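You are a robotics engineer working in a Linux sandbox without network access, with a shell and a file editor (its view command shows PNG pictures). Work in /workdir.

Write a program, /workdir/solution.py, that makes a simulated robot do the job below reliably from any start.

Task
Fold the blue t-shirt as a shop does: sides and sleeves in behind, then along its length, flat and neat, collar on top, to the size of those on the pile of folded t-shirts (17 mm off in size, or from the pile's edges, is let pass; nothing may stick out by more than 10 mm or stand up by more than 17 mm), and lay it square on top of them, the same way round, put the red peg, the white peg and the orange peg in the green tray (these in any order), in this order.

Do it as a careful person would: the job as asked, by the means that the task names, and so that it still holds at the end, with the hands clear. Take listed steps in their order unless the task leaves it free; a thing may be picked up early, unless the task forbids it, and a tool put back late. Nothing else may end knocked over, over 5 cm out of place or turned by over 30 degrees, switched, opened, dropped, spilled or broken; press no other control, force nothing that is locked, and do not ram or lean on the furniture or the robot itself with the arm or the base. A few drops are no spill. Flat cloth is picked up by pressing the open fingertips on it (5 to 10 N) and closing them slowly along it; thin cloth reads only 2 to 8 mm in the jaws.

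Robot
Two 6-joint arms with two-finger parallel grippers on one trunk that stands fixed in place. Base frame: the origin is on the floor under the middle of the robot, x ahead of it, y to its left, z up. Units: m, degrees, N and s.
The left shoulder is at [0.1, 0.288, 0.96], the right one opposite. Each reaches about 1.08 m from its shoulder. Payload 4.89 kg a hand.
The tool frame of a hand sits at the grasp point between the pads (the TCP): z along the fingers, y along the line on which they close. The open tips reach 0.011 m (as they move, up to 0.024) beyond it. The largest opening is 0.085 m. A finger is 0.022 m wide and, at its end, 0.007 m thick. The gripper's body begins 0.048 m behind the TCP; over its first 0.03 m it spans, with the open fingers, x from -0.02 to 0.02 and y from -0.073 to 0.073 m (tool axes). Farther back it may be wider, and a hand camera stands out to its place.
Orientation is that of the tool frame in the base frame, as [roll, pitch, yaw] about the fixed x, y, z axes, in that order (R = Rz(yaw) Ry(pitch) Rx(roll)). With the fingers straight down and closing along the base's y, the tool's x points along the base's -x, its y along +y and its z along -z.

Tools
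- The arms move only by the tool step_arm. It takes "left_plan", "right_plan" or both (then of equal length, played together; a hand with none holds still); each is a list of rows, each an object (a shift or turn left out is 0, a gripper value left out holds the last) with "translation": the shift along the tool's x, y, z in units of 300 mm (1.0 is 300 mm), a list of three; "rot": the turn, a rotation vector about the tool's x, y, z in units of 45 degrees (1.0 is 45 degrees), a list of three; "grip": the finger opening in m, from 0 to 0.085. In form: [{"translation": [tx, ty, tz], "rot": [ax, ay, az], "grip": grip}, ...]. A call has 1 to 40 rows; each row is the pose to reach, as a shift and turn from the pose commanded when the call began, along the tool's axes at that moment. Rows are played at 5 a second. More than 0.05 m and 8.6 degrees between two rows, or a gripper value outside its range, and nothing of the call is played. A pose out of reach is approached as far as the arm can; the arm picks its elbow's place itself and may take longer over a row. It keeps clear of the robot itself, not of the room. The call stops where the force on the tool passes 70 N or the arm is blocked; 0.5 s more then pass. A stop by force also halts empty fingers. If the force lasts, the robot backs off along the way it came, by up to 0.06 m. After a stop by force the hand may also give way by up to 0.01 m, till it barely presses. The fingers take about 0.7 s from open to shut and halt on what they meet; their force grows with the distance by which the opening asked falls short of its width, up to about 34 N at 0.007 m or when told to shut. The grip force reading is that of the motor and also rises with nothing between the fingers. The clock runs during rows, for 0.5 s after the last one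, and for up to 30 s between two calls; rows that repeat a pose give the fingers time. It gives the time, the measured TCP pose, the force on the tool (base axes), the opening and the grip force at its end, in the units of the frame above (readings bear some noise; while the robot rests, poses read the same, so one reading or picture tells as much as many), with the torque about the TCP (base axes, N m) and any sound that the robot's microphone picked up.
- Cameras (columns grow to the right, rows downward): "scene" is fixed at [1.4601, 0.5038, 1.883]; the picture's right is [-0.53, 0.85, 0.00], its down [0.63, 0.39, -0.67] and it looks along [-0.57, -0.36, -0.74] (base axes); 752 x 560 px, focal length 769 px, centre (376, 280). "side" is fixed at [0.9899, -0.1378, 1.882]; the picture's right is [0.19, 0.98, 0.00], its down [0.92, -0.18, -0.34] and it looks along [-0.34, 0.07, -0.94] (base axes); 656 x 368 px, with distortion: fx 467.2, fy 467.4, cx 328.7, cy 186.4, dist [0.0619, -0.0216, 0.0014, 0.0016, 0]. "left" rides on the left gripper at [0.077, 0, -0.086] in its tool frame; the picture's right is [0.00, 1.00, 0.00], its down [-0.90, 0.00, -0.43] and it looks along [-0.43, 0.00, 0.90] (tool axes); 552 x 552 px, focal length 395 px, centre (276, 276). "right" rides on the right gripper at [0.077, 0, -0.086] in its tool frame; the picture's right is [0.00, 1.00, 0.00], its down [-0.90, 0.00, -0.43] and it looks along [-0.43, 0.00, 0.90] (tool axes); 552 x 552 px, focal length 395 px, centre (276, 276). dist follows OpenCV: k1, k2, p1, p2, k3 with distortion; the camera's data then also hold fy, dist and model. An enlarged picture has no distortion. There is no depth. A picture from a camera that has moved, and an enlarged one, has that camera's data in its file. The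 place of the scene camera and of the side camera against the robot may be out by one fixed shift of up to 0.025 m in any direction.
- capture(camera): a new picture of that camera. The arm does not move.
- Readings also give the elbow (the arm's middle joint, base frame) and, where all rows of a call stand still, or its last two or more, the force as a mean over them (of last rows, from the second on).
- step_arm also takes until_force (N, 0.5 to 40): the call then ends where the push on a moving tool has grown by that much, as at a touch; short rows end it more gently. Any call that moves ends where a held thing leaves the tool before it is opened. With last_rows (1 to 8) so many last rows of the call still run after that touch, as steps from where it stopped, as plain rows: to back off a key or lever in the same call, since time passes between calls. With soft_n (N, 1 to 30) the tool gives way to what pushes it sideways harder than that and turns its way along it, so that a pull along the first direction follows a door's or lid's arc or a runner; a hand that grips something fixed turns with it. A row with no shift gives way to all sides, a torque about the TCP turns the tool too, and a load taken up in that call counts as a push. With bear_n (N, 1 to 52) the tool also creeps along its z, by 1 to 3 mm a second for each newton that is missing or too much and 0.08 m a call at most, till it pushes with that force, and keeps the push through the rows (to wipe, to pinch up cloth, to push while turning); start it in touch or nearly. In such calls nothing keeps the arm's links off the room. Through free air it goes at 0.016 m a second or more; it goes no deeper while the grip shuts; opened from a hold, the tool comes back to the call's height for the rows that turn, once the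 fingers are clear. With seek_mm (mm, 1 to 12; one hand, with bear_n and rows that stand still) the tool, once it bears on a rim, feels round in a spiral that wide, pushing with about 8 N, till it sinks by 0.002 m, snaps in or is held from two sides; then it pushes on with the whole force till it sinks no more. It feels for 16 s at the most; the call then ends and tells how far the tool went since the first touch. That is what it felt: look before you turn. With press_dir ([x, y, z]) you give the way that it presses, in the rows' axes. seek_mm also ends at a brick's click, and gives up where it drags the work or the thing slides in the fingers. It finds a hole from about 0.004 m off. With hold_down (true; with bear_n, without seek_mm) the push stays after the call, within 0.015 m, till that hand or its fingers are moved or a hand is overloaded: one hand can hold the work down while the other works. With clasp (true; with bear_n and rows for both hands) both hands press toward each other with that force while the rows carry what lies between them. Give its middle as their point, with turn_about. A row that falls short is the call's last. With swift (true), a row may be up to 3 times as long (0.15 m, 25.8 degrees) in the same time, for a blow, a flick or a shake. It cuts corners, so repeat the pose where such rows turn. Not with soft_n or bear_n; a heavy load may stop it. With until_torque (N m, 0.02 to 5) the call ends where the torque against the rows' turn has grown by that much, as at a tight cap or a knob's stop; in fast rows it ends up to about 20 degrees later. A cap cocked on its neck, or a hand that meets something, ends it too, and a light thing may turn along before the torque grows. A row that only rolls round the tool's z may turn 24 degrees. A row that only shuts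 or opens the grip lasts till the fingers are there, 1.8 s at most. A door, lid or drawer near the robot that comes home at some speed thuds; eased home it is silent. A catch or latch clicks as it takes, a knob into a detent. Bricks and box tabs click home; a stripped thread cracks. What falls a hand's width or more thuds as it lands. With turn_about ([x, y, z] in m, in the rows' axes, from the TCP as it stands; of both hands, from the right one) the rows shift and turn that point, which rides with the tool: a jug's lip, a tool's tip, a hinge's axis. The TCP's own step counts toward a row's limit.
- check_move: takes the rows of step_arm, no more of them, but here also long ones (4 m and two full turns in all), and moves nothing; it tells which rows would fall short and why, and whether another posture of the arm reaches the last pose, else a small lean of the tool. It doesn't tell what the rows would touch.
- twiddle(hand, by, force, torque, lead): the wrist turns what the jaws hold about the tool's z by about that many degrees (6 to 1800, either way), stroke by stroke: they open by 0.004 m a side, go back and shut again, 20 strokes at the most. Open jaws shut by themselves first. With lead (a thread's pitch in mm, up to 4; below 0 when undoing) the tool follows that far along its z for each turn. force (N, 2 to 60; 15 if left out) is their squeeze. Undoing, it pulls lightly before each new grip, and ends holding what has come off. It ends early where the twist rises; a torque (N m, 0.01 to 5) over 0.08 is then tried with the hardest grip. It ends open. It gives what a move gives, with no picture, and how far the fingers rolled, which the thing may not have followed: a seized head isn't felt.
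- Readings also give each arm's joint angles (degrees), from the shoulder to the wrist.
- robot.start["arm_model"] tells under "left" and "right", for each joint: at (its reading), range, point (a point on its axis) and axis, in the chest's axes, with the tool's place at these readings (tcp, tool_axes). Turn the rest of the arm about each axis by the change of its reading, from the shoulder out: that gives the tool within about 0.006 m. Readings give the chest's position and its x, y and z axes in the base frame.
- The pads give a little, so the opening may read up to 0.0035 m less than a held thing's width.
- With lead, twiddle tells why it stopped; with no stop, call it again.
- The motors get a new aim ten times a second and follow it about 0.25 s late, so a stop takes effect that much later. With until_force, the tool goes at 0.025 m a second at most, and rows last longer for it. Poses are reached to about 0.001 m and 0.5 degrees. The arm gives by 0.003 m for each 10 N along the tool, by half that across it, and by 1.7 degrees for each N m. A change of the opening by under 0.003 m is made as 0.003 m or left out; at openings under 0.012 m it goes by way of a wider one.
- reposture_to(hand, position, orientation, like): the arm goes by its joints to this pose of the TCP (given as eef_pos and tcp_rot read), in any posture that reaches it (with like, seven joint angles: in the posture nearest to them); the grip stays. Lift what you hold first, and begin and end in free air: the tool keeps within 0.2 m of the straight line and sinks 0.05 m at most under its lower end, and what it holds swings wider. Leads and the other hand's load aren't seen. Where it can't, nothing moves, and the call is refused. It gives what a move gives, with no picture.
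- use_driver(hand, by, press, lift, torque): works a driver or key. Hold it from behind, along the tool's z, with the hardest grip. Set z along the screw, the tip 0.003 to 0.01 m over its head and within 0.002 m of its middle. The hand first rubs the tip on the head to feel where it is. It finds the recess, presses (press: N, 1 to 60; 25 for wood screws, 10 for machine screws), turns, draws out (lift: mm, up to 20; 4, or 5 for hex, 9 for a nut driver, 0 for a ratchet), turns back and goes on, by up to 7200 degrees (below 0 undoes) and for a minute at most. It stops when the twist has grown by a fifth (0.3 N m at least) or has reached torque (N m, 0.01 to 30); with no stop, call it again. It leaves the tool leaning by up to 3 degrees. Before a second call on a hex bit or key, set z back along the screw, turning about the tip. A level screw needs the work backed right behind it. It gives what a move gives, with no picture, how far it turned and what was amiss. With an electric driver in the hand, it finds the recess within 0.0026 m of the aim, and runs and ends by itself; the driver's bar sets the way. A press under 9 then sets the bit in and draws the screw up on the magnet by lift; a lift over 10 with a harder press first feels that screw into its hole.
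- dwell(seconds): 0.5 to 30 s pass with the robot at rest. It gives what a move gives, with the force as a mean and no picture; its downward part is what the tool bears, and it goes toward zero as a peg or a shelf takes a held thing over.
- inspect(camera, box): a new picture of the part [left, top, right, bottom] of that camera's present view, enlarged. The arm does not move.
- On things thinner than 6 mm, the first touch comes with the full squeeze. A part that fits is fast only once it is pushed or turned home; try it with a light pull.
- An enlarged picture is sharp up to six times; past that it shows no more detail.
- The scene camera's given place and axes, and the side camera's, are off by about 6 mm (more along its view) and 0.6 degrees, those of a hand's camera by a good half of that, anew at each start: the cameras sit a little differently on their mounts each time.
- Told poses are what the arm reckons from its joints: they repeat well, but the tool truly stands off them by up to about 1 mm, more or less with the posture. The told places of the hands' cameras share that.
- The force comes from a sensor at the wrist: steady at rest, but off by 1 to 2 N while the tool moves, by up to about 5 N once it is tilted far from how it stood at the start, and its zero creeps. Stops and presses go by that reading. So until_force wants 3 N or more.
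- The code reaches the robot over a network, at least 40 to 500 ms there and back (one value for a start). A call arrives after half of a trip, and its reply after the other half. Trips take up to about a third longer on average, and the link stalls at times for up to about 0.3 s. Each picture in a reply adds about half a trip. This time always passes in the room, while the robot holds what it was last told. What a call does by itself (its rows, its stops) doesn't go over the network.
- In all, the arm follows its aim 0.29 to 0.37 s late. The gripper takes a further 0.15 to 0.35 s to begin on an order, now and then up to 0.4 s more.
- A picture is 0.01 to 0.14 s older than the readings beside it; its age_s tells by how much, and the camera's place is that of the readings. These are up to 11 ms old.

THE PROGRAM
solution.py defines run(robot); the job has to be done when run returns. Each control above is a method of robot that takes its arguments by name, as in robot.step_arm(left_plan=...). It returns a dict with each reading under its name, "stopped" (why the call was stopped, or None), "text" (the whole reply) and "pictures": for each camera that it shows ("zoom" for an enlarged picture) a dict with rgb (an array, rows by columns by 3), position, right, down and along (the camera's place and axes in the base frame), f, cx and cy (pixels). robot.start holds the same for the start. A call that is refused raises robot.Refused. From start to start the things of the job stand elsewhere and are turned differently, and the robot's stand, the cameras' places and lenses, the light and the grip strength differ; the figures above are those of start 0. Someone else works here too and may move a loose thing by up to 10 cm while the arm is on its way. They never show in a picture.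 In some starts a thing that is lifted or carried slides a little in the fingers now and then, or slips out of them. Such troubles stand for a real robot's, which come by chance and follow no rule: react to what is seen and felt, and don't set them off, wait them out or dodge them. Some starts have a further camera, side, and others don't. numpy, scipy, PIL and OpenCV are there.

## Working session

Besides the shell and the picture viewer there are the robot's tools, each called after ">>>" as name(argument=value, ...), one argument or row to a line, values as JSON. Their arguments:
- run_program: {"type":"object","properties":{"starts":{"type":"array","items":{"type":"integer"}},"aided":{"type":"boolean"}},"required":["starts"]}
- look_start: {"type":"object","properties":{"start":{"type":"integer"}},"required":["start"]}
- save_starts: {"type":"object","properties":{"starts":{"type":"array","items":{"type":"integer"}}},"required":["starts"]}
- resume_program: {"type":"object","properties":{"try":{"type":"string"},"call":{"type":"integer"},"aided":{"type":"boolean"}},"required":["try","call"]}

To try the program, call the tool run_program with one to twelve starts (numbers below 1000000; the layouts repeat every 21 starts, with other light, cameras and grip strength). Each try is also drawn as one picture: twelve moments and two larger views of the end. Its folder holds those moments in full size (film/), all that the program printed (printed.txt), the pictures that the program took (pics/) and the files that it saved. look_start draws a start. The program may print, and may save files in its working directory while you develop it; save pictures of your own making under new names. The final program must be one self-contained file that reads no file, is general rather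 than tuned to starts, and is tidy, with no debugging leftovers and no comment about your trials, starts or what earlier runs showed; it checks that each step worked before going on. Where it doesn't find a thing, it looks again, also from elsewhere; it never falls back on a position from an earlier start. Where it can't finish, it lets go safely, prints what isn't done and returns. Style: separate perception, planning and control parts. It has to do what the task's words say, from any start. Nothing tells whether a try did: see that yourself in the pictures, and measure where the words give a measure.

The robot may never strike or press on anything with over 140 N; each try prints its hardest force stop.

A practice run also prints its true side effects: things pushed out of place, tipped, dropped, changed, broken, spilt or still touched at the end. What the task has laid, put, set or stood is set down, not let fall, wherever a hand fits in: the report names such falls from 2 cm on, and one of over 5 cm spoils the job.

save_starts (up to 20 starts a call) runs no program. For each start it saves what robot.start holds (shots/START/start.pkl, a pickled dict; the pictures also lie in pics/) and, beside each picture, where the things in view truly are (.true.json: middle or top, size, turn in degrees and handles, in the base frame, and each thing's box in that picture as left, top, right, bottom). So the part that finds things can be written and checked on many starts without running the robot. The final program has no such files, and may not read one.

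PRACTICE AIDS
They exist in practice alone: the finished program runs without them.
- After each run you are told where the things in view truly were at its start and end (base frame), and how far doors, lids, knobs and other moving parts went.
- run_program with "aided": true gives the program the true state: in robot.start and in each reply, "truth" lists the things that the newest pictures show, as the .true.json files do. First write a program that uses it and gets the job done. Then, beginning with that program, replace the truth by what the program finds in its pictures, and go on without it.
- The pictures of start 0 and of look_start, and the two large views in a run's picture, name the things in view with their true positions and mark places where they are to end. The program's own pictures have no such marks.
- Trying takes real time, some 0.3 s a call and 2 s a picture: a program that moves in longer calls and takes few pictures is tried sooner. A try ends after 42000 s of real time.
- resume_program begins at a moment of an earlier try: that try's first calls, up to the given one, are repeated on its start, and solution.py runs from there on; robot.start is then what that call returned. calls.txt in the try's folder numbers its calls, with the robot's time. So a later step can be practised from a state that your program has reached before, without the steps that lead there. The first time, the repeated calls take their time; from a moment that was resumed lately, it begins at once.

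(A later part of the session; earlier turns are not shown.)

```bash
cd /workdir && cat src/e_table.py src/g_run.py dev/z_dev.py build.sh
```

```text
# ---------------------------------------------------------------------------
# The job: the table and its rigid things
# ---------------------------------------------------------------------------

PEG_PLACES = {"red": 0.025, "white": -0.025, "orange": 0.0}
USUAL_TABLE_HEIGHT = 0.74


def nearer_hand(xy):
    return "left" if xy[1] > 0 else "right"


class Table:
    """What stands on the table, and the moves that shift it."""

    def __init__(self, arms):
        self.arms, self.z = arms, USUAL_TABLE_HEIGHT
        self.pile = self.pile_home = self.basket_home = None
        self.topped = False
        pictures = self.scan(0.72)
        arms.gains = {hand: white_balance(pictures[hand]) for hand in HANDS}
        views = self.balanced(pictures)
        plan = self.overview(views)
        self.top = find_table(plan)
        self.edge = self.top.low()[0]
        allowed = self.top.gap(plan.xy) < 0
        self.basket = self.locate("basket", find_patch(plan, is_blue(plan.rgb) & allowed), find_basket, BASKET_HEIGHT)
        self.pile = self.locate("pile", find_patch(plan, colour_mask(plan, "red") & allowed), find_pile, PILE_HEIGHT)
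        self.tray = self.search(views, find_tray, TRAY_HEIGHT) or self.locate("tray", None, find_tray, TRAY_HEIGHT)
        pegs = {colour: self.search(views, self.peg_finder(colour), PEG_HEIGHT) for colour in PEG_PLACES}
        self.pegs = {colour: peg for colour, peg in pegs.items() if peg}
        self.feel_top()

    def things(self, but=None):
        return [box for box in (self.tray, self.pile, self.basket, *self.pegs.values()) if box is not but]

    def send(self, goals, grip=None):
        """Sends the named hands to their goals over the table; an idle hand makes room."""
        idle = {hand: rest_pose(hand) for hand in HANDS if not self.arms.holds(hand)}
        if idle or goals:
            self.arms.travel(idle | goals, self.z + 0.16, grip)

    # Looking

    def scan(self, x):
        pictures = {hand: [] for hand in HANDS}
        hands = [hand for hand in HANDS if not self.arms.holds(hand)]
        for y in (0.4, 0.0, -0.4) if len(hands) == 2 else (0.0,):
            self.arms.travel({hand: pose([x, y + 0.4 * SIDE[hand]], 1.2, 0, (-10, 0)) for hand in hands}, 1.0,
                             dict.fromkeys(hands, OPEN))
            for hand in hands:
                self.arms.robot.tag = 'scan'  #dev
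                pictures[hand].append(self.arms.picture(hand))
        return pictures

    def balanced(self, pictures):
        return [View(picture, self.arms.gains[hand]) for hand in HANDS for picture in pictures[hand]]

    def overview(self, views):
        return Plan(views, (0.93, 0), self.z, np.array([0.5, 1.3]), 0.003)

    def search(self, views, finder, height):
        """The best find in any of the views."""
        z = self.z + height - 0.004
        plans = [Plan([view], view.on_plane(view.centre, z), z, 0.45) for view in views]
        return min((finder(plan, self.top.gap(plan.xy) < 0) for plan in plans), key=lambda found: found[1])[0]

    def view(self, hand, xy, z, distance, yaw=0):
        self.send({hand: look_pose(hand, [*xy, z], distance, yaw)}, {hand: OPEN})
        return self.arms.look(hand)

    def locate(self, name, xy, finder, height, distance=0.42, hand=None):
        """Finds a thing where it is expected, from farther off and from other sides, or anywhere on the table."""
        z = self.z + height - 0.004
        for row in (None, 0.66, 0.84):
            if row:
                box = self.search(self.balanced(self.scan(row)), finder, height)
                xy = box and box.origin
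            for farther, yaw, half in () if xy is None else ((0, 0, 0.26), (0.12, 50, 0.36), (0.12, -50, 0.36)):
                self.arms.robot.tag = 'the_' + name.replace(' ', '_')  #dev
                view = self.view(hand if hand and not row else self.free_hand(xy), xy, z, distance + farther, yaw)
                plan = Plan([view], xy, z, half, 0.0015)
                box = finder(plan, self.top.gap(plan.xy) < 0)[0]
                if box:
                    log('   found', name, box.origin, round(box.angle, 1))  #dev
                    return box
        raise Trouble(f"the {name} was not found")

    def free_hand(self, xy):
        hand = nearer_hand(xy)
        return OTHER[hand] if self.arms.holds(hand) else hand

    def peg_finder(self, colour):
        return lambda plan, allowed: find_peg(plan, allowed & (self.pile.gap(plan.xy) > 0), colour)

    def see_peg(self, colour, hand=None):
        xy = self.pegs[colour].origin if colour in self.pegs else None
        self.pegs[colour] = self.locate(f"{colour} peg", xy, self.peg_finder(colour), PEG_HEIGHT, 0.28, hand)
        return self.pegs[colour]

    def see_tray(self):
        self.tray = self.locate("tray", self.tray.origin, find_tray, TRAY_HEIGHT, 0.28)
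        return self.tray

    def see_pile(self):
        angles = angles_near(self.pile.angle, 60)
        self.pile = self.locate("pile", self.pile.origin, lambda *seen: find_pile(*seen, self.topped, angles),
                                PILE_HEIGHT + 0.008 * self.topped, 0.36)
        return self.pile

    def see_basket(self):
        self.basket = self.locate("basket", self.basket.origin, find_basket, BASKET_HEIGHT, hand="left")
        return self.basket

    def free_spot(self):
        """A place that both hands reach and that is clear of everything."""
        spots = np.array([[self.edge + x, y] for x in (0.08, 0.14) for y in np.arange(-0.24, 0.25, 0.03)])
        room = np.min([box.gap(spots) for box in self.things()] + [0.04 - self.top.gap(spots)], axis=0)
        return spots[np.argmax(np.minimum(room, 0.11) - 0.05 * np.abs(spots[:, 1]))]

    def feel_top(self):
        start = tips_at(self.free_spot(), self.z + 0.04, 0, opening=0.04)
        hand = nearer_hand(start)
        self.send({hand: start}, {hand: 0.04})
        self.z += 0.04 + self.arms.feel_height(hand, 0.08) - start[2]
        log('table z', self.z, hand)  #dev

    # Pegs

    def park_pegs(self, zone, side):
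        """Takes the pegs out of a stretch of the table, beginning on that side."""
        for colour in sorted(self.pegs, key=lambda colour: -side * self.pegs[colour].origin[1]):
            peg = self.pegs[colour]
            if peg.high()[1] > zone[0] - 0.02 and peg.low()[1] < zone[1] + 0.02:
                spot = parking_spot(peg, self.edge + 0.07, zone, self.things(but=peg), self.tray, self.top)
                self.move_peg(colour, lambda: spot, lambda peg: norm(peg.origin - spot.origin) < 0.025)

    def put_in_tray(self, colour):
        def place():
            tray = self.see_tray()
            return Box(tray.place([PEG_PLACES[colour] * np.sign(tray.across[0]), 0]), tray.angle, PEG_SIZE)

        self.move_peg(colour, place, lambda peg: self.tray.gap(peg.place([[0, 0.04], [0, -0.04]])).max() < -0.004, 0.004)

    def move_peg(self, colour, place, arrived, floor=0.0):
        """Takes a peg to a place, by way of a spot that both hands reach if need be."""
        if colour not in self.pegs:
            self.see_peg(colour)
        for attempt in range(10):
            goal, peg = place(), self.pegs[colour]
            hand = next((hand for hand in ("right", "left") if grasp_poses(hand, [peg, goal], self.z, 0.04)),
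                        nearer_hand(peg.origin))
            peg = self.see_peg(colour, hand)
            if arrived(peg):
                return
            if self.cleared_of_basket(hand, colour):
                continue
            direct = grasp_poses(hand, [peg, goal], self.z + 0.003, 0.04)
            poses = direct or grasp_poses(hand, [peg, peg.moved(self.free_spot(), 0)], self.z + 0.003, 0.04)
            if poses:
                passes_tray = min(poses[0][1], poses[1][1]) < self.tray.high()[1] + 0.02
                end = self.carry_peg(hand, poses[0], shifted(poses[1], z=floor if direct else 0),
                                     0.046 if passes_tray else 0.024)
                self.pegs[colour] = peg.moved(end[:2], end[3])
        raise Trouble(f"the {colour} peg could not be moved")

    def cleared_of_basket(self, hand, colour):
        """Slides a peg away from the basket if the hand would not fit between them; tells whether it had to."""
        peg = self.pegs[colour]
        gaps = self.basket.gap(peg.place([[0.07, 0.02], [0.07, -0.02], [-0.07, 0.02], [-0.07, -0.02]]))
        if gaps.min() > 0:
            return False
        self.pegs[colour] = goal = peg.moved(peg.place([(gaps.min() - 0.01) * (1 if np.argmin(gaps) < 2 else -1), 0]))
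        yaw = outward(hand, peg.origin) + wrap(peg.angle + 90 - outward(hand, peg.origin), 180)
        self.slide(hand, [tips_at(box.origin, self.z + PEG_HEIGHT, yaw, opening=0.04) for box in (peg, goal)], 0.04, 4)
        return True

    def carry_peg(self, hand, start, goal, height):
        """Carries a peg low over the table and sets it down; gives the pose at which it left the hand."""
        arms = self.arms
        self.send({hand: shifted(start, z=0.035)}, {hand: 0.04})
        if arms.lower({hand: start}):
            arms.grip({hand: 0.012})
        if arms.holds(hand):
            arms.move({hand: [at_height(q, start[2] + height) for q in (start, goal)]}, STEADY)
        if arms.holds(hand):
            arms.lower({hand: at_height(arms.q[hand], goal[2] - 0.002)}, 4)
        end = arms.q[hand]
        arms.grip({hand: max(arms.asked[hand], 0.025)})
        arms.lift([hand], 0.05)
        return end

    # Pile and basket

    def slide(self, hand, poses, opening, force):
        """Presses the open fingertips on a flat thing and takes it along through the poses."""
        self.send({hand: shifted(poses[0], z=0.04)}, {hand: opening})
        if not self.arms.lower({hand: shifted(poses[0], z=-0.02)}, 3):
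            sunk = self.arms.q[hand][2] - poses[0][2] - force * ARM_GIVE
            self.arms.move({hand: [shifted(q, z=sunk) for q in [poses[0]] + poses]}, (0.015, 5), bear_n=force)
        self.arms.lift([hand], 0.05)

    def drag(self, boxes, height, force):
        first = nearer_hand((boxes[0].origin + boxes[-1].origin) / 2)
        for hand in (first, OTHER[first]):
            poses = drag_poses(hand, boxes, self.z + height)
            if poses:
                return self.slide(hand, poses, OPEN, force)
        raise Trouble("a thing lies out of reach")

    def move_pile(self, goal):
        """Drags the bare pile to its goal, round the tray."""
        lane = self.tray.high()[0] + 0.165
        for _ in range(4):
            pile = self.see_pile()
            self.pile_home = self.pile_home or pile
            if norm(pile.origin - goal.origin) < 0.015 and abs(wrap(pile.angle - goal.angle)) < 6:
                return
            route = [pile, goal]
            if min(clearance(box, [self.tray]) for box in blended(route)) < 0.01 or abs(wrap(pile.angle - goal.angle)) > 40:
                route[1:1] = [pile.moved([max(pile.origin[0], lane), pile.origin[1]]), goal.moved([lane, goal.origin[1]])]
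            self.drag(route, PILE_HEIGHT, 15)
            self.pile = goal
        raise Trouble("the pile could not be moved")

    def return_pile(self):
        """Pushes the pile back by its sides, so that what lies on it is not touched."""
        arms, home = self.arms, self.pile_home
        for slack in np.linspace(1, 1.35, 8) if home else ():
            pile = self.see_pile()
            if norm(pile.origin - home.origin) < 0.027 * slack and abs(wrap(pile.angle - home.angle)) < 19 * slack:
                self.pile_home = None
                break
            hand, poses, end = plan_push(pile, home, self.things(but=pile), self.top, self.z + 0.003)
            log('   push', hand, end.origin, end.angle)  #dev
            self.send({hand: at_height(poses[0], self.z + 0.1)}, {hand: OPEN})
            if arms.lower({hand: poses[0]}):
                arms.move({hand: poses[1:]}, SLOW, gentle=True)
                arms.move({hand: shifted(arms.q[hand], 0.012 * unit(heading(poses[-1][:2] - end.origin)))}, SLOW)
                self.pile = end
            arms.lift([hand], 0.08)
        if self.pile_home:
            raise Trouble("the pile could not be pushed back")

    def move_basket(self, goal):
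        """Slides the empty basket by its left wall."""
        arms, hand = self.arms, "left"
        for _ in range(4):
            basket = self.see_basket()
            self.basket_home = self.basket_home or basket
            if norm(basket.origin - goal.origin) < 0.02 and abs(basket.angle - goal.angle) < 12:
                return
            poses = rim_poses(hand, [basket, goal], self.z + BASKET_HEIGHT - 0.025)
            if not poses:
                break
            self.send({hand: shifted(poses[0], z=0.05)}, {hand: 0.05})
            if arms.lower({hand: poses[0]}):
                arms.grip({hand: 0})
                arms.move({hand: poses}, SLOW)
                arms.grip({hand: 0.04})
                self.basket = goal
            arms.lift([hand], 0.06)
        raise Trouble("the basket could not be moved")

    def return_basket(self):
        if self.basket_home:
            self.move_basket(self.basket_home)


def run(robot):
    arms = Arms(robot)
    arms = spied(robot)  #dev
    try:
        table = Table(arms)
    except Trouble as trouble:
        print(f"Nothing is done: {trouble}.")
        return
    shirt = Folding(table)
    steps = [("folding the t-shirt onto the pile", shirt.fold), ("putting the pile back", table.return_pile),
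             ("putting the basket back", table.return_basket)]
    steps += [(f"putting the {colour} peg in the tray", lambda colour=colour: table.put_in_tray(colour))
              for colour in PEG_PLACES]
    for name, step in steps:
        for action in (step, shirt.put_down):
            try:
                action()
            except Trouble as trouble:
                print(f"Not done: {name}; {trouble}.")
                log('NOT DONE', name, trouble)  #dev


import time, json
np.set_printoptions(precision=3,suppress=True,linewidth=200)
_log=None
def log(*a):
    global _log
    if _log is None: _log=open('log.txt','w')
    print(*a,file=_log,flush=True)
class Spy:
    """logs calls and saves pictures (development only)"""
    def __init__(s,r):
        s.r=r; s.start=r.start; s.n=0; s.t0=time.time(); s.clock=r.start['clock']; s.Refused=r.Refused; s.tag='v'
        s.truth={t['name']:t for t in r.start.get('truth',[])}
    def step_arm(s,**kw):
        t=time.time(); r=s.r.step_arm(**kw); s.n+=1
        txt=''
        for h in HANDS:
            if h+'_plan' in kw:
                n=len(kw[h+'_plan']); M=Rotation.from_euler("xyz",r[h+"_tcp_rot"],degrees=True).as_matrix(); q=pose_from_axes(r[h+'_eef_pos']+PAD_END*M[:,2],M,0)
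                if norm(q[:3]-rest_pose(h)[:3])>0.01: txt+=f" | {h[0]} {q[:3]} {np.round(q[3:]).astype(int)} F{np.round(r[h+'_wrist_force'],1)} w{r[h+'_gripper_width']}"
        log(f"#{s.n} t{r['clock']:.0f}+{r['clock']-s.clock:.1f} {n}r R{time.time()-s.t0:.0f}{txt} {(r['stopped'] or '')[:110]} {r.get('sound') or ''}")
        s.clock=r['clock']; return r
    def capture(s,camera):
        r=s.r.capture(camera=camera); s.n+=1
        s.truth.update({t['name']:t for t in r.get('truth',[])})
        t={t['name']:t for t in r.get('truth',[])}.get('blue t-shirt'); p=r['pictures'][camera]
        log(f'#{s.n} PIC',camera,s.tag,*(('own',t['own_corners'],'neck',t['neck'],'top',t['top_z']) if t and s.tag[:3] not in ('the','sca') else ()))
        name=f'v{s.n:03d}_{s.tag}'
        cv2.imwrite(name+'.png',p['rgb'][...,::-1])
        json.dump({k:np.asarray(v).tolist() for k,v in p.items() if k!='rgb'}|{'truth':t,'all':r.get('truth'),'gains':np.asarray(s.arms.gains.get(camera,1.0)).tolist()},open(name+'.json','w'))
        return r
    def __getattr__(s,k): return getattr(s.r,k)
def snap(a,tag,cam='scene'):
    a.robot.tag=tag; a.robot.capture(cam)
def spied(robot):
    s=Spy(robot); s.arms=Arms(s); return s.arms
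def true(a,*names):
    log('   TRUE',*[(n,a.robot.truth[n]['centre'],a.robot.truth[n]['yaw']) for n in names if n in a.robot.truth])
#!/bin/bash
# build.sh [dev/xN.py ...]
cd /workdir; cat src/*.py dev/z_dev.py "$@" > solution.py; python -m py_compile solution.py
```

```bash
cd /workdir && cat src/f_shirt.py
```

```text
# ---------------------------------------------------------------------------
# The job: the t-shirt
# ---------------------------------------------------------------------------

FOLDED_WIDTH, FOLDED_LENGTH = 0.184, 0.222
FIRST_FOLD = 0.099
CUFF_SHORT, CORNER_SHORT, HEM_SHORT = np.array([0.04, -0.018]), np.array([0.032, 0.0]), 0.034
HEM_HOLD, HEM_LEAN = 0.014, 35
PACKET_HOLD, PACKET_OPENING = 0.034, 0.06


class Handling:
    """The moves that take hold of the t-shirt, carry it and let it go."""

    def __init__(self, table):
        self.table, self.arms = table, table.arms
        self.z, self.edge = table.z, table.edge
        self.xy = table.basket.origin

    def holders(self):
        return [hand for hand in HANDS if self.arms.holds(hand)]

    def see(self, height=0.004, distance=0.58, hand=None):
        """The t-shirt where it was last, or wherever it is on the table."""
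        table = self.table
        for attempt in range(4):
            view = table.view(hand or nearer_hand(self.xy), self.xy, self.z + height, distance)
            plan = Plan([view], self.xy, self.z + height, 0.75 * distance, 0.002 if distance > 0.45 else 0.0015)
            cloth = Cloth(plan, table.top.gap(plan.xy) < 0.03)
            if plan.area(cloth.mask) > 0.008:
                if cloth.whole or attempt:
                    return cloth
                self.xy, distance = cloth.points.mean(0), max(distance, 0.5)
            else:
                plan = table.overview(table.balanced(table.scan(0.66 + 0.06 * attempt)))
                found = find_patch(plan, is_blue(plan.rgb) & (table.top.gap(plan.xy) < 0))
                self.xy, hand = self.xy if found is None else found, None
        raise Trouble("the t-shirt was not found")

    def pinch(self, poses, opening=0.04):
        """Presses the open fingertips on the cloth and closes them."""
        arms = self.arms
        self.table.send({hand: shifted(q, z=0.06) for hand, q in poses.items()}, dict.fromkeys(poses, opening))
        free = {hand: arms.force(hand)[2] for hand in poses}
        steps = dict.fromkeys(poses, 0.005 * arms.lower({hand: shifted(q, z=0.004) for hand, q in poses.items()}, 12))
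        for _ in range(8):
            arms.play({hand: [shifted(arms.q[hand], z=-step)] for hand, step in steps.items()})
            pressed = {hand: arms.force(hand)[2] - free[hand] for hand in poses}
            steps = {hand: 0.003 if force < 1.2 else (7 - force) * ARM_GIVE
                     for hand, force in pressed.items() if not 4.5 < force < 11}
            if not steps:
                break
        arms.grip(dict.fromkeys(poses, 0))
        if len(self.holders()) < len(poses):
            arms.lift(poses, 0.05, dict.fromkeys(poses, opening))
            raise Trouble("the t-shirt was not pinched")

    def carry(self, ways, pace=QUICK, rest=0):
        """Moves hands that hold the cloth."""
        arrived = self.arms.move(ways, pace, gentle=True, rest=rest)
        if not all(self.arms.holds(hand) for hand in ways):
            raise Trouble("the t-shirt slipped out of the fingers")
        if not arrived:
            raise Trouble(f"a move with the t-shirt was stopped: {self.arms.reply['stopped']}")

    def let_go(self, hands):
        """Opens the hands and draws them back and up."""
        arms = self.arms
        arms.play({hand: [shifted(arms.q[hand], z=0.004)] * 3 for hand in hands}, dict.fromkeys(hands, 0.028))
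        arms.move({hand: shifted(arms.q[hand], -0.05 * axes(arms.q[hand])[:2, 2], 0.03) for hand in hands}, STEADY)

    def smooth_off(self, onward, height, length=0.06, opening=0.025):
        """Lets go and strokes the freed edge flat, with the fingertips at that height."""
        arms = self.arms
        arms.play({hand: [shifted(arms.q[hand], z=0.003)] * 3 for hand in HANDS}, dict.fromkeys(HANDS, opening))
        ways = {}
        for hand in HANDS:
            q = arms.q[hand]
            lean = q[4:] - 0.7 * onward * (q[4:] @ onward)
            ways[hand] = [tips_at(q[:2] + way * onward, self.z + z, q[3], lean, opening)
                          for way, z in ((0.025, height), (length, height), (length + 0.01, height + 0.03))]
        arms.move(ways, SLOW)

    def put_down(self):
        """Lays down on the table whatever part of the t-shirt is held."""
        holders = sorted(self.holders(), key=lambda hand: self.arms.q[hand][2])
        if len(holders) == 2:
            self.let_go([holders.pop(0)])
        self.table.send({})
        for hand in holders:
            y, height = self.table.free_spot()[1], min(self.arms.q[hand][2], self.z + 0.3)
            self.arms.move({hand: [hang_pose(hand, [self.edge + 0.3, y, height]),
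                                   hang_pose(hand, [self.edge + 0.14, y, self.z + 0.06])]}, STEADY)
            self.let_go([hand])
            self.xy = np.array([self.edge + 0.2, y])


class Spreading(Handling):
    """The moves that bring the t-shirt to lie open along the table's near edge."""

    def __init__(self, table):
        super().__init__(table)
        self.wing = 1 if table.top.high()[1] > 0.47 else -1

    def on_table(self, y, half):
        return np.clip(y, self.table.tray.high()[1] + half, self.table.top.high()[1] - half)

    def sheet_y(self, collar_side):
        """Where the open t-shirt is laid, so that both hands reach both of its ends."""
        return self.on_table(0.09 * self.wing - 0.02 * collar_side, 0.25)

    def diagonal_y(self, collar_side):
        return self.on_table(0.06 * collar_side, 0.29)

    def make_room(self):
        table = self.table
        table.park_pegs((min(self.diagonal_y(-1) - 0.28, self.sheet_y(1) - 0.24),
                         max(self.diagonal_y(1) + 0.28, self.sheet_y(-1) + 0.24)), self.wing)
        excess = table.pile.high()[1] - (self.sheet_y(1) - 0.25)
        if excess > 0:
            table.move_pile(table.pile.moved([max(table.pile.origin[0], table.tray.high()[0] + 0.17),
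                                              table.pile.origin[1] - excess - 0.02]))

    def basket_in_way(self):
        basket = self.table.basket
        return basket.low()[1] < self.diagonal_y(1) + 0.25 and basket.origin[0] < self.edge + 0.45

    def clear_basket(self):
        table = self.table
        y = table.basket.origin[1]
        y = min(y + 0.15, max(y, 0.35), table.top.high()[1] - 0.11)
        table.move_basket(table.basket.moved([min(self.edge + 0.535, 1.15), y], 0))

    def spread(self):
        """Takes the t-shirt one step nearer to lying open and face up; gives it once it does."""
        if self.holders():
            return self.hang_out(self.holders()[0], 0)
        self.arms.robot.tag = 'state'  #dev
        cloth = self.see()
        if self.table.basket.gap(cloth.points.mean(0)) < 0.03:
            self.take_from_basket()
        elif self.basket_in_way():
            self.clear_basket()
        elif cloth.fit(SPREAD) > 0.62 and cloth.is_open():
            if cloth.shows_print():
                return cloth
            self.lay_by_side(cloth, [Cut.SHOULDER + [-0.004, 0.014], cloth.hem_corner() - [0.018, 0.014]], 0.33, 0.39)
        elif cloth.fit(DIAGONAL) > 0.8 and cloth.frame.across[0] > 0.3:
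            self.open_diagonal(cloth)
        else:
            holder = self.take_tip(cloth)
            self.hang_out(holder, SIDE[holder])
        return None

    def take_from_basket(self):
        """Lifts the t-shirt out and passes it to the right hand by its lowest tip, which is a corner of the hem."""
        arms, hand = self.arms, "left"
        for depth in (0.057, 0.04, 0.025):
            self.arms.robot.tag = 'basket'  #dev
            middle = self.see(0.05, 0.42, hand).points.mean(0)
            grasp = within_reach(hand, hang_pose(hand, np.r_[middle, self.z + depth], 22))
            self.table.send({hand: shifted(grasp, z=0.07)}, {hand: 0.04})
            arms.lower({hand: grasp})
            arms.grip({hand: 0})
            arms.lift([hand], 0.1)
            if arms.holds(hand):
                break
        self.carry({hand: hang_pose(hand, np.r_[middle - [0.04, 0], self.z + 0.48])})
        self.catch_lowest(hand, 0.38)
        self.carry(swing(arms.q[hand][:3], arms.q["right"][:3], hand, [self.edge + 0.17, -0.02, self.z + 0.5], 120))
        self.let_go([hand])
        self.hang_out("right", 1)

    def take_tip(self, cloth):
        """Lifts the t-shirt by the farthest tip that a hand reaches; gives the hand."""
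        for direction in (0, 45, -45, 90, -90, 180):
            end, inward = cloth.tip(unit(direction))
            point = end + 0.016 * unit(inward)
            hand = nearer_hand(point)
            if norm(point - SHOULDER[hand][:2]) < 1.01 and self.table.basket.gap(point) > 0.05:
                self.pinch({hand: pinch_pose(hand, point, self.z, inward + 90, outward(hand, point), 0.04)})
                self.carry({hand: hang_pose(hand, np.r_[point - 0.05 * unit(direction), self.z + 0.3])})
                return hand
        raise Trouble("no tip of the t-shirt is within reach")

    def hang_out(self, holder, collar_side):
        """Takes the lowest tip of the hanging t-shirt, too, and lays it down between the two hands."""
        self.table.send({})
        if self.basket_in_way() and holder == "right":
            y = min(self.table.basket.origin[1] - 0.4, -0.1)
            self.carry({holder: hang_pose(holder, [self.edge + 0.14, y, self.z + 0.63])})
            self.clear_basket()
            self.table.send({})
        self.catch_lowest(holder, 0.5)
        y = self.diagonal_y(collar_side)
        self.carry(swing(self.arms.q[holder][:3], self.arms.q[OTHER[holder]][:3], holder,
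                         [self.edge + 0.22, y, self.z + 0.4], 90))
        half = self.stretch(0.16) - 0.004
        snap(self.arms, 'dhang')  #dev
        self.lay(y, half, 0.29, False)

    def catch_lowest(self, holder, length):
        """Lets the t-shirt hang from one hand and takes its lowest tip with the other."""
        arms, hand = self.arms, OTHER[holder]
        axis = np.array([self.edge + 0.14, np.clip(self.diagonal_y(0), -0.04, 0.06)])
        self.xy, top, aim = axis + [0.06, 0], self.z + 0.13 + length, np.r_[axis, self.z + 0.13]
        arms.robot.tag = 'hang'  #dev
        for attempt in range(6):
            self.carry({holder: hang_pose(holder, np.r_[axis, top])}, rest=3)
            views = []
            for turn in (42, -5) if attempt % 2 == 0 else (-10, 35):
                arms.move({hand: side_look_pose(hand, aim, turn)}, grip={hand: OPEN}, rest=2)
                views.append(arms.look(hand))
            found = lowest_point(views)
            log('   lowest', found)  #dev
            if found is None or not 0.09 < found[0][2] - self.z < 0.2:
                top += aim[2] - found[0][2] if found else -0.08 * (attempt % 2)
                continue
            grasp = catch_pose(hand, *found)
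            before = shifted(grasp, -0.09 * unit(grasp[3]))
            if arms.move({hand: before}, grip={hand: 0.05}) and arms.move({hand: grasp}, SLOW):
                arms.grip({hand: 0})
                if arms.holds(hand):
                    return
            arms.move({hand: before}, STEADY, {hand: 0.05})
        self.put_down()
        raise Trouble("the lowest tip of the t-shirt was not caught")

    def stretch(self, most):
        """Draws the hands apart till the cloth is taut; gives half their distance."""
        arms = self.arms
        arms.move({hand: shifted(arms.q[hand], [0, SIDE[hand] * most / 2]) for hand in HANDS}, CREEP, until_force=3)
        log('   span', norm(arms.q["left"][:3] - arms.q["right"][:3]))  #dev
        return norm(arms.q["left"][:3] - arms.q["right"][:3]) / 2

    def lay(self, y, half, drop, edgewise):
        """Lays the hanging sheet down towards the robot and lets go."""
        end = self.edge + (0.045 if edgewise else 0.065)
        leans = np.linspace(30, 38, 7) if edgewise else np.linspace(45, 20, 7)
        stations = [pair(end + z + 0.015, y, self.z + z, half, lean, edgewise)
                    for z, lean in zip(np.linspace(drop, 0.04, 6), leans)]
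        self.xy = np.array([self.edge + 0.2, y])
        self.carry({hand: shifted(q, [0.005, 0], 0.03) for hand, q in stations[0].items()}, rest=2)
        self.carry(through(*stations, pair(end, y, self.z + 0.016, half, leans[-1], edgewise)), (0.06, 15))
        self.let_go(HANDS)

    def lay_by_poses(self, poses, collar_side, span, drop):
        """Lifts the t-shirt by two points along one side and lays it down on its other face."""
        y = self.sheet_y(collar_side)
        self.pinch(poses)
        lifted = {hand: shifted(self.arms.q[hand], [-0.03, -SIDE[hand] * 0.005], 0.15) for hand in HANDS}
        self.carry(through(lifted, pair(self.edge + 0.2, y, self.z + drop + 0.06, span / 2, 30, True)))
        half = self.stretch(0.1) - 0.003
        snap(self.arms, 'sidehang')  #dev
        self.lay(y, half, drop, True)

    def lay_by_side(self, cloth, points, span, drop):
        poses = {hand: pinch_pose(hand, point, self.z, cloth.frame.angle + 90, 70 * SIDE[hand], 0.04)
                 for hand, point in by_side(cloth.frame.place(points)).items()}
        self.lay_by_poses(poses, cloth.collar_side(), span, drop)

    def open_diagonal(self, cloth):
        """From a t-shirt laid down by a cuff and the opposite hem corner, lays it down by one side."""
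        corner, inward = cloth.tip(np.array([0, -cloth.collar_side()]))
        holds = [(corner + 0.014 * unit(inward), inward + 90),
                 (cloth.frame.place(Cut.SHOULDER + [-0.004, 0.014]), cloth.frame.angle + 90)]
        poses = {hand: pinch_pose(hand, point, self.z, closing, 70 * SIDE[hand], 0.04)
                 for hand, (point, closing) in zip(HANDS, holds[::-cloth.collar_side()])}
        self.lay_by_poses(poses, cloth.collar_side(), 0.33, 0.39)


class Folding(Spreading):
    """The folds, each of which gives the t-shirt as it then lies, and the move onto the pile."""

    def fold_first_side(self, cloth):
        """Lifts the face-up t-shirt by the far fold line and lays it face down, the flap on top."""
        corner = cloth.hem_corner()
        self.lay_by_side(cloth, [[FIRST_FOLD, 0.04], corner - [Cut.HEM[0] - FIRST_FOLD, 0.016]], corner[1] - 0.07, 0.33)
        self.arms.robot.tag = 'one'  #dev
        cloth = self.see(distance=0.52)
        if cloth.fit(SPREAD) < 0.5 or not cloth.is_open() or cloth.shows_print():
            raise Trouble("the t-shirt did not land flat")
        near = cloth.side(-1, np.linspace(0.06, 0.38, 5))
        log('   near', near, 'corner', cloth.hem_corner())  #dev
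        if np.abs(near + FOLDED_WIDTH / 2).max() > 0.018:
            raise Trouble("the first side is not folded straight")
        return cloth

    def fold_second_side(self, cloth):
        """Turns the far side over by its cuff and its hem corner."""
        frame, downs = cloth.frame, np.linspace(0.06, 0.38, 5)
        near = np.polyfit(downs, cloth.side(-1, downs), 1)
        holds = [(cloth.hem_corner() - [0.012, 0.022], CORNER_SHORT),
                 (frame.local(cloth.tip(frame.across)[0]) - [0.018, 0], CUFF_SHORT)]
        log('   cuff', holds[1][0])  #dev
        poses, ways = {}, {}
        for hand, (point, short) in zip(HANDS, holds[::-cloth.collar_side()]):
            q = poses[hand] = pinch_pose(hand, frame.place(point), self.z, frame.angle + 90, 70 * SIDE[hand], 0.035)
            end = [2 * (np.polyval(near, point[1]) + FOLDED_WIDTH) - point[0], point[1]] + short
            yaw = 90 * SIDE[hand] + np.clip(wrap(2 * frame.angle - q[3] - 90, 180), -35, 35)
            ways[hand] = arc(q, frame.place(end), self.z + 0.02, yaw, 40 * frame.across)
        self.pinch(poses, 0.035)
        self.carry(ways, STEADY)
        self.smooth_off(-frame.across, 0.01)
        self.arms.robot.tag = 'strip'  #dev
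        return self.see_folded(frame.place([0, Cut.HEM[1] / 2]), frame.angle, Cut.HEM[1], 0.01)

    def see_folded(self, xy, angle, length, height, hand=None):
        """The t-shirt folded to the full width and that length; Trouble if it has another shape."""
        self.xy = xy
        cloth = self.see(height, 0.27 + 0.4 * length, hand)
        cloth.fit(mirrored(folded_half(FOLDED_WIDTH, length)), (1,), angles_near(angle))
        downs = np.linspace(0.045, length - 0.03, 5)
        widths = cloth.side(1, downs) - cloth.side(-1, downs)
        log('   folded', round(cloth.length(), 3), widths, cloth.side(1, downs))  #dev
        if np.abs(widths - FOLDED_WIDTH).max() > SLACK or abs(cloth.length() - length) > SLACK:
            raise Trouble("the t-shirt is not folded to size")
        return cloth

    def end_poses(self, cloth, down, height, opening, far):
        """A near and a far hand on the corners of one end of the folded t-shirt."""
        sides = [cloth.side(sign, [np.clip(down, 0.05, Cut.HEM[1] - 0.04)])[0] - sign * 0.025 for sign in (1, -1)]
        inner, outer = sorted(cloth.frame.place([[side, down] for side in sides]), key=lambda point: point[0])
        q = pinch_pose(far, outer, self.z + height, cloth.frame.angle, 0, opening)
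        return {far: q, OTHER[far]: pinch_pose(OTHER[far], inner, self.z + height, cloth.frame.angle, 0, opening,
                                               SPLAY + int(norm(q[4:])), 20)}

    def fold_hem(self, cloth):
        """Brings the hem over to the shoulders."""
        frame, far = cloth.frame, "left" if self.wing > 0 else "right"
        hold = cloth.length() - HEM_HOLD
        poses = self.end_poses(cloth, hold, 0.001, 0.04, far)
        self.pinch(poses)
        self.carry(in_line({hand: arc(q, q[:2] + (2 * (FOLDED_LENGTH - hold) + HEM_SHORT) * frame.down, self.z + 0.03, q[3],
                                      (hand != far) * SPLAY * unit(q[3]) + HEM_LEAN * frame.down)
                            for hand, q in poses.items()}, far), STEADY)
        snap(self.arms, 'hemover')  #dev
        self.smooth_off(-frame.down, 0.02, 0.05)
        self.arms.robot.tag = 'back'  #dev
        return self.see_folded(frame.place([0, FOLDED_LENGTH / 2]), frame.angle, FOLDED_LENGTH, 0.012)

    def slide_packet(self, cloth, goal, height):
        """Slides the folded t-shirt to a box and gives it as it then lies."""
        box = Box(cloth.frame.place([0, cloth.length() / 2]), cloth.frame.angle, PILE_SIZE)
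        self.table.drag([box, goal], height + 0.012, 4)
        self.arms.robot.tag = 'packet'  #dev
        return self.see_folded(goal.origin, goal.angle, FOLDED_LENGTH, height + 0.012)

    def stack(self, cloth):
        """Brings the face-down t-shirt and the pile side by side, where both hands reach them, and turns it over."""
        table = self.table
        y = max(table.tray.high()[1] + 0.295, -0.05)
        cloth = self.slide_packet(cloth, Box([self.edge + 0.13, y + FOLDED_LENGTH / 2], 90, PILE_SIZE), 0)
        table.move_pile(table.pile.moved([self.edge + 0.125, y - 0.15], 270))
        self.arms.robot.tag = 'packet'  #dev
        self.turn_onto(self.see_folded(self.xy, 90, FOLDED_LENGTH, 0.012), table.pile)
        table.topped = True
        self.square_up()

    def turn_onto(self, cloth, pile):
        """Lifts the face-down packet by its open end and lays it face up on the pile."""
        frame = cloth.frame
        far = "right" if frame.origin[1] < 0.03 else "left"
        poses = self.end_poses(cloth, PACKET_HOLD, 0.005, PACKET_OPENING, far)
        across = {hand: frame.local(q[:2])[0] for hand, q in poses.items()}
        middle, turn = np.mean(list(across.values())), wrap(pile.angle + 180 - frame.angle)
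        hanging = cloth.length() - PACKET_HOLD - PACKET_OPENING / 2 + 0.005

        def over_table(down, z, lean):
            return {hand: pose(frame.place([across[hand], down]), self.z + z, q[3], q[4:] + lean * frame.down)
                    for hand, q in poses.items()}

        def over_pile(laid, z, lean):
            return {hand: pose(pile.place([middle - across[hand], 0.111 - laid]), self.z + PILE_HEIGHT + z,
                               q[3] + turn, q[4:] + lean * pile.down) for hand, q in poses.items()}

        self.pinch(poses, PACKET_OPENING)
        self.carry(in_line(through(over_table(0.05, 0.05, 10), over_table(0.11, hanging, 5),
                                   over_table(0.09, hanging + 0.075, 0), over_pile(0, hanging + 0.03, 0)), far), STEADY, 3)
        snap(self.arms, 'turnhang')  #dev
        self.xy = pile.origin
        self.carry(in_line(through(over_pile(0, hanging, 0), over_pile(0.3 * hanging, 0.82 * hanging, 12),
                                   over_pile(0.75 * hanging, 0.4 * hanging, 28), over_pile(hanging, 0.022, 38)), far),
                   (0.03, 6))
        snap(self.arms, 'laid')  #dev
        self.smooth_off(-pile.down, PILE_HEIGHT + 0.014, 0.07, 0.03)

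    def square_up(self):
        """Slides the t-shirt on the pile till their edges meet."""
        pile = self.table.pile
        self.arms.robot.tag = 'pile'  #dev
        cloth = self.see_folded(pile.origin, pile.angle, FOLDED_LENGTH, PILE_HEIGHT + 0.012)
        for _ in range(4):
            box = Box(cloth.frame.place([0, cloth.length() / 2]), cloth.frame.angle, PILE_SIZE)
            miss = np.abs(pile.local(box.corners()) - pile.local(pile.corners())).max()
            log('   off', pile.local(box.origin), wrap(box.angle - pile.angle), miss)  #dev
            if miss < 0.006:
                return
            cloth = self.slide_packet(cloth, pile, PILE_HEIGHT)
        raise Trouble("the t-shirt does not lie square on the pile")

    def fold(self):
        """Folds the t-shirt and lays it on the pile, going back as far as needed where a step fails."""
        self.make_room()
        for _ in range(ROUNDS):
            try:
                cloth = self.spread()
                if cloth:
                    packet = self.fold_hem(self.fold_second_side(self.fold_first_side(cloth)))
                    break
            except Trouble as trouble:
                log('TROUBLE', trouble)  #dev
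                snap(self.arms, 'trouble')  #dev
                if len(self.holders()) == 2:
                    self.put_down()
        else:
            raise Trouble("the t-shirt could not be folded")
        self.stack(packet)


ROUNDS, SLACK = 14, 0.014
```

```bash
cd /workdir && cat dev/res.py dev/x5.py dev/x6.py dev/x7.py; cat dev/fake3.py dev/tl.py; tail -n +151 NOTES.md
```

```text
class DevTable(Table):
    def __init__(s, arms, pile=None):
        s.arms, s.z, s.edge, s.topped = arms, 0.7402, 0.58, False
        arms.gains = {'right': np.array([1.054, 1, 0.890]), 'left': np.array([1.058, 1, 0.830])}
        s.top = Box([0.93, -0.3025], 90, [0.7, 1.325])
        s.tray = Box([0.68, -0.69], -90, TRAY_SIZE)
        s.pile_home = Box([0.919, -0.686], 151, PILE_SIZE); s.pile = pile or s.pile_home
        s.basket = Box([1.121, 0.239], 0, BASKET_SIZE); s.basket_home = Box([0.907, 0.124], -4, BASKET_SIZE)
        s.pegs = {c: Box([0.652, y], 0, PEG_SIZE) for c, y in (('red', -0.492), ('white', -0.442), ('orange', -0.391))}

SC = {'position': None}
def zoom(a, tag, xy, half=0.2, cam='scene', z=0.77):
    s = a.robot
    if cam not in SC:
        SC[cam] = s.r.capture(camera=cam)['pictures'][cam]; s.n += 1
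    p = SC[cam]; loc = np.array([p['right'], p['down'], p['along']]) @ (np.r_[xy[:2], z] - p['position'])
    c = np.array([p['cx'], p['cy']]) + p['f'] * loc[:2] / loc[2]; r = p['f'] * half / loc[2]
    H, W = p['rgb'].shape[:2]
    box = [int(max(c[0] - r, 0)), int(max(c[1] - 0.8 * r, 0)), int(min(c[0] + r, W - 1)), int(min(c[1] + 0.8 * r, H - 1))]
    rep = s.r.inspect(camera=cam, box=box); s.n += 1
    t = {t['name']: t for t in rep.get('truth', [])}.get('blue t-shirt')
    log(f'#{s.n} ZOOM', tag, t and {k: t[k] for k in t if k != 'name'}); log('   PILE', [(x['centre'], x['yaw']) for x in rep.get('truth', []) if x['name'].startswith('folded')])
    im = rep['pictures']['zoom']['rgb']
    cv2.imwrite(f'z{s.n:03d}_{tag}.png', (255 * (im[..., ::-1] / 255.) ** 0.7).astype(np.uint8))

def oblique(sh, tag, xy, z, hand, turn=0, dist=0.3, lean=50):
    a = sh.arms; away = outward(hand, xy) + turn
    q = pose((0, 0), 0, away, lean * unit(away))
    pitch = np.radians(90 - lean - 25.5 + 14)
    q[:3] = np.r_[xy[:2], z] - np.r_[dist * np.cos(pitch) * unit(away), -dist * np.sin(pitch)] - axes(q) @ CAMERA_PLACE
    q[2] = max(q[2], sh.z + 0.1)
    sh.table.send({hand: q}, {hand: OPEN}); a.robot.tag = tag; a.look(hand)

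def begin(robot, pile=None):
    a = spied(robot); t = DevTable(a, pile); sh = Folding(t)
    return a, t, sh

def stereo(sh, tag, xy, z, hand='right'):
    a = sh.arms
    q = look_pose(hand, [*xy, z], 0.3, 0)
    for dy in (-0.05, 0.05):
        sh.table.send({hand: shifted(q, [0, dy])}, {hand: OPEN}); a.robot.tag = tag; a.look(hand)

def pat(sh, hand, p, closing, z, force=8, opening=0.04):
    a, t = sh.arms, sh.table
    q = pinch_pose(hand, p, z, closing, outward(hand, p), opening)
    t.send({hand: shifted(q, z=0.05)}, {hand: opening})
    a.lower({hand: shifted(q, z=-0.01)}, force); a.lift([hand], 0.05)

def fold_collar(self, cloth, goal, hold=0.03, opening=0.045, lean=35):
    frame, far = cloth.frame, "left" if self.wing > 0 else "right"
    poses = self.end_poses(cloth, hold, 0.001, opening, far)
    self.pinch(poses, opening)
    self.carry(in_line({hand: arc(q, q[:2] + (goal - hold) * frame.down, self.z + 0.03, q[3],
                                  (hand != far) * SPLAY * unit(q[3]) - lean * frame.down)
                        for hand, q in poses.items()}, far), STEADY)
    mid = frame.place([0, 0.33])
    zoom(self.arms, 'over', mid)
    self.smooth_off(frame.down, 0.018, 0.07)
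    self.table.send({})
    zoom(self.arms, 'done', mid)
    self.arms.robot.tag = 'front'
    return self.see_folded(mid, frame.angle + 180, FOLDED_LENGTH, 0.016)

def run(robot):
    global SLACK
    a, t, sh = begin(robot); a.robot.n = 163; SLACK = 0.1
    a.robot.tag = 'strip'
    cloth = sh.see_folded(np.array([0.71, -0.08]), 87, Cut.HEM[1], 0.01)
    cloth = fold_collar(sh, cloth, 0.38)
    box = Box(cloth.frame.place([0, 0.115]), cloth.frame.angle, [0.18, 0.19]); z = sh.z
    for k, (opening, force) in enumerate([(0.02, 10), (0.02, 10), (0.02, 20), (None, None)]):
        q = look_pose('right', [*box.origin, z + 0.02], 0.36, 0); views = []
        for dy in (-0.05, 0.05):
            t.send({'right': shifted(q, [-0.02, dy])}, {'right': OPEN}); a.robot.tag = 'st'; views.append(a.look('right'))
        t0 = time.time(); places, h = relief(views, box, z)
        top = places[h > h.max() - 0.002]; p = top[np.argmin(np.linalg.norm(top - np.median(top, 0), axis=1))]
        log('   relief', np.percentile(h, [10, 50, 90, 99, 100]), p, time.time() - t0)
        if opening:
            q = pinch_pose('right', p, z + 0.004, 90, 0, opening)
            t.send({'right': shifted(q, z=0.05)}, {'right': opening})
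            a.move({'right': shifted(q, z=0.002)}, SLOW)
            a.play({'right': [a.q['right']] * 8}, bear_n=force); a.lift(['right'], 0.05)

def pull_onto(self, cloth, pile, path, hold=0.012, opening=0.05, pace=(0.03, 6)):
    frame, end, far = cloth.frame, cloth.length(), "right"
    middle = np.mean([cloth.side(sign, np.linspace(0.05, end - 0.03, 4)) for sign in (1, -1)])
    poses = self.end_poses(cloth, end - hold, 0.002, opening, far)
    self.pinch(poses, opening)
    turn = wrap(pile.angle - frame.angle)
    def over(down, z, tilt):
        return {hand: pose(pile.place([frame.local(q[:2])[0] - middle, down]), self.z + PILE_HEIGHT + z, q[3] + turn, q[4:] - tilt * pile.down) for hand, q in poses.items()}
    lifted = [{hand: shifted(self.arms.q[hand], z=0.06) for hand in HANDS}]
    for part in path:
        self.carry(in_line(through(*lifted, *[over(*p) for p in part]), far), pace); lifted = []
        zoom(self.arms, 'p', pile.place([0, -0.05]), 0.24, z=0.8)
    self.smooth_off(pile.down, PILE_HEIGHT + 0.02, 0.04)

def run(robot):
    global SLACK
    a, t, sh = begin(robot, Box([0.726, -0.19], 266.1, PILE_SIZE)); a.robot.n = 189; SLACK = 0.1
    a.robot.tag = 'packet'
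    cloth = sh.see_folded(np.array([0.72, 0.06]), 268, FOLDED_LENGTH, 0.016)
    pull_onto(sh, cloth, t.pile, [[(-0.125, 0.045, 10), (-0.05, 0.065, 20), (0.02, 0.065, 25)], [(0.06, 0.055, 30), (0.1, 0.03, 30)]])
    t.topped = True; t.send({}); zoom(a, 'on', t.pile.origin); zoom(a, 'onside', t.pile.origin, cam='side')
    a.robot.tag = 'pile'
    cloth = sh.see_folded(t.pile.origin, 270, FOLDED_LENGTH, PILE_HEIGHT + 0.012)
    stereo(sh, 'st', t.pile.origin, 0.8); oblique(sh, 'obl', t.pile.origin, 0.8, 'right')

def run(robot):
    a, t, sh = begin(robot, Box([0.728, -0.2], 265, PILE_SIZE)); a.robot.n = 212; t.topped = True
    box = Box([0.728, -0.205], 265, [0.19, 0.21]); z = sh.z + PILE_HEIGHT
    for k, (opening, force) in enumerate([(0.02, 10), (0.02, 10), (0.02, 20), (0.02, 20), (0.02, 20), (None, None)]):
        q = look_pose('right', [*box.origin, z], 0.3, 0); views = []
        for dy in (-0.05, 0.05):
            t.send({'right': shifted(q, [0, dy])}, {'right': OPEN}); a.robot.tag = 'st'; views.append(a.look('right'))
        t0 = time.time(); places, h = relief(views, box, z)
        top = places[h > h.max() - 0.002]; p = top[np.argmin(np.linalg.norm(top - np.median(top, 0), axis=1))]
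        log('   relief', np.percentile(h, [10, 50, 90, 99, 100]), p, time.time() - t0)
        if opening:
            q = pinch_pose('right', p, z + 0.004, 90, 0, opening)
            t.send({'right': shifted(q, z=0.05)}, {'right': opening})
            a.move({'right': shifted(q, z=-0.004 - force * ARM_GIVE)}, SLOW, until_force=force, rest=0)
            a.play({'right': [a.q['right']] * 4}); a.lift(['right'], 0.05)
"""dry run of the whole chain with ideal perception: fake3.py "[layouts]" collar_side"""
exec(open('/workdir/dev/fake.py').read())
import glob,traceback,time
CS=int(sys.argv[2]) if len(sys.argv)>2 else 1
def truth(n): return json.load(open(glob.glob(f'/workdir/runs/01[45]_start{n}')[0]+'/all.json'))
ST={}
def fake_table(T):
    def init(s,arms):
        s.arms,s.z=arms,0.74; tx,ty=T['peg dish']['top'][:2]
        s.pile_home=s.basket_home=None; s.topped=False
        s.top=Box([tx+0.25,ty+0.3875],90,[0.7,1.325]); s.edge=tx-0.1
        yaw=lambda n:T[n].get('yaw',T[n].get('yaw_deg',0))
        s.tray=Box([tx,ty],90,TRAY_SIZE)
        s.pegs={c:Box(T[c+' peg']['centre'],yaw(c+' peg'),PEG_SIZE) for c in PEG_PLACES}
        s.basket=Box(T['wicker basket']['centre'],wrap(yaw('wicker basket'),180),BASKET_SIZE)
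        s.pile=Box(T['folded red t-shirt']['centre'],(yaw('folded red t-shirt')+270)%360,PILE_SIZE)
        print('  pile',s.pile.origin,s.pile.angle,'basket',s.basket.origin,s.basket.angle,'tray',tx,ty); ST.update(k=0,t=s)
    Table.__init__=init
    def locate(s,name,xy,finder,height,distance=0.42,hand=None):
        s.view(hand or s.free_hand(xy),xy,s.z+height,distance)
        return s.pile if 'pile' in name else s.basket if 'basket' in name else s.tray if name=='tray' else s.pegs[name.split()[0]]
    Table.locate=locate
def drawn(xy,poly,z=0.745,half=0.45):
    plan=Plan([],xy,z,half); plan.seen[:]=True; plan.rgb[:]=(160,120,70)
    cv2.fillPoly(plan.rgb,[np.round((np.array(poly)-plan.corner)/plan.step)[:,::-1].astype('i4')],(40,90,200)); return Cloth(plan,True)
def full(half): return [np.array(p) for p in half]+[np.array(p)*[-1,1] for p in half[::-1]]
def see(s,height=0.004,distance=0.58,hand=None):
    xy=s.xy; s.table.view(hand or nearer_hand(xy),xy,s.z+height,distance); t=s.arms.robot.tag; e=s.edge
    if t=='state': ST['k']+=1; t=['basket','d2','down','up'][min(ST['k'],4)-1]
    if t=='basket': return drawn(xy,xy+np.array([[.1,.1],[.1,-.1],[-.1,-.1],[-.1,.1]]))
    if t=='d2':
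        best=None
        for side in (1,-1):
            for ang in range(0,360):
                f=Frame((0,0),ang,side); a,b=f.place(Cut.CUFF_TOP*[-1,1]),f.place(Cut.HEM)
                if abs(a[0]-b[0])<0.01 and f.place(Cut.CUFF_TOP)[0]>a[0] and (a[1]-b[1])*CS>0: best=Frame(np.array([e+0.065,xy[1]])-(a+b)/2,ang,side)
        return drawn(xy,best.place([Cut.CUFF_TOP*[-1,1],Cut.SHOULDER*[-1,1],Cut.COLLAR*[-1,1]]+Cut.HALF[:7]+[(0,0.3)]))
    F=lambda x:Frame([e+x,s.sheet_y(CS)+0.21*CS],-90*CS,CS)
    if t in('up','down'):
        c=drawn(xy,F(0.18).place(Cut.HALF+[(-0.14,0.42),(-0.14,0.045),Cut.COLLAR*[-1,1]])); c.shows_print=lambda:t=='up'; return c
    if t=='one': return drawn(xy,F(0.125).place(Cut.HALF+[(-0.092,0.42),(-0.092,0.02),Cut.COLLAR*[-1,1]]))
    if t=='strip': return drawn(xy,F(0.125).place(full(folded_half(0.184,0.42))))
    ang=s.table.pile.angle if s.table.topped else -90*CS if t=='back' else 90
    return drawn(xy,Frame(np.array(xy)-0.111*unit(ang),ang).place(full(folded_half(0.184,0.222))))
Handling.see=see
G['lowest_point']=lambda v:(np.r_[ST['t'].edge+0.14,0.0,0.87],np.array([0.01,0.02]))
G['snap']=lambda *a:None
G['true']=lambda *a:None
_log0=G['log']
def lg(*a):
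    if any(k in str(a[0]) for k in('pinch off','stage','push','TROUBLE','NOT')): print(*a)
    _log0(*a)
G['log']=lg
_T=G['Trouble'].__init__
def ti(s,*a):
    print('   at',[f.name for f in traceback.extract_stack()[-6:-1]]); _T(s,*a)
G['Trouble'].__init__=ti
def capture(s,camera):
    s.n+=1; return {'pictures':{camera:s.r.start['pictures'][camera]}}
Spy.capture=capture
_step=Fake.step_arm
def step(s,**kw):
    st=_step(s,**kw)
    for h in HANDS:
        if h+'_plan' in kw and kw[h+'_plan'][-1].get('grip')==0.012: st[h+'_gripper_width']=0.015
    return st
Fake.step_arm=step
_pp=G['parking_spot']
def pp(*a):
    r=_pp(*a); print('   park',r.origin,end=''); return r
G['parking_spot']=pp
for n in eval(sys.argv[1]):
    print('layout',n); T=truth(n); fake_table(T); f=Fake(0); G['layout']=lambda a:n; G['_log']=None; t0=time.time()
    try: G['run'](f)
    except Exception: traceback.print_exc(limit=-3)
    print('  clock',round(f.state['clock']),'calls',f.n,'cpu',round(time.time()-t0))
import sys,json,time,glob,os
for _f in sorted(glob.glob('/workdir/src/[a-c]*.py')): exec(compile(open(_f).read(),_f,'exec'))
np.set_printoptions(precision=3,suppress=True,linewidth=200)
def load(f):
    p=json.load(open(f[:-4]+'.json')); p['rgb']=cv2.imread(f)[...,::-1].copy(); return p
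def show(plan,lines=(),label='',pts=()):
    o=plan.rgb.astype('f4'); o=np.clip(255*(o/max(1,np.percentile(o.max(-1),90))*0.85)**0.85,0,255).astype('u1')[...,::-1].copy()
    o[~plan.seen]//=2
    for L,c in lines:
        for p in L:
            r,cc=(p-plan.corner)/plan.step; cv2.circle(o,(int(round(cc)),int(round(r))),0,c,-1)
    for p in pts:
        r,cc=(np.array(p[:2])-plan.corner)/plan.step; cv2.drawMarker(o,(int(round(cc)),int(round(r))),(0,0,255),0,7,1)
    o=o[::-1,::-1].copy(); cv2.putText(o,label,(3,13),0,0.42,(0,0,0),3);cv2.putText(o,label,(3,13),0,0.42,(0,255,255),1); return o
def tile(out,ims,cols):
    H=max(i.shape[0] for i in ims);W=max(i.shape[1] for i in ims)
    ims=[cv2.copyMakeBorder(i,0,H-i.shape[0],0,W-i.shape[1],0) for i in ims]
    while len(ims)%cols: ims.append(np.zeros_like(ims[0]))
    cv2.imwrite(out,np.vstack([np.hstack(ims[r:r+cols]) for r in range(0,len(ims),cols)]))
```

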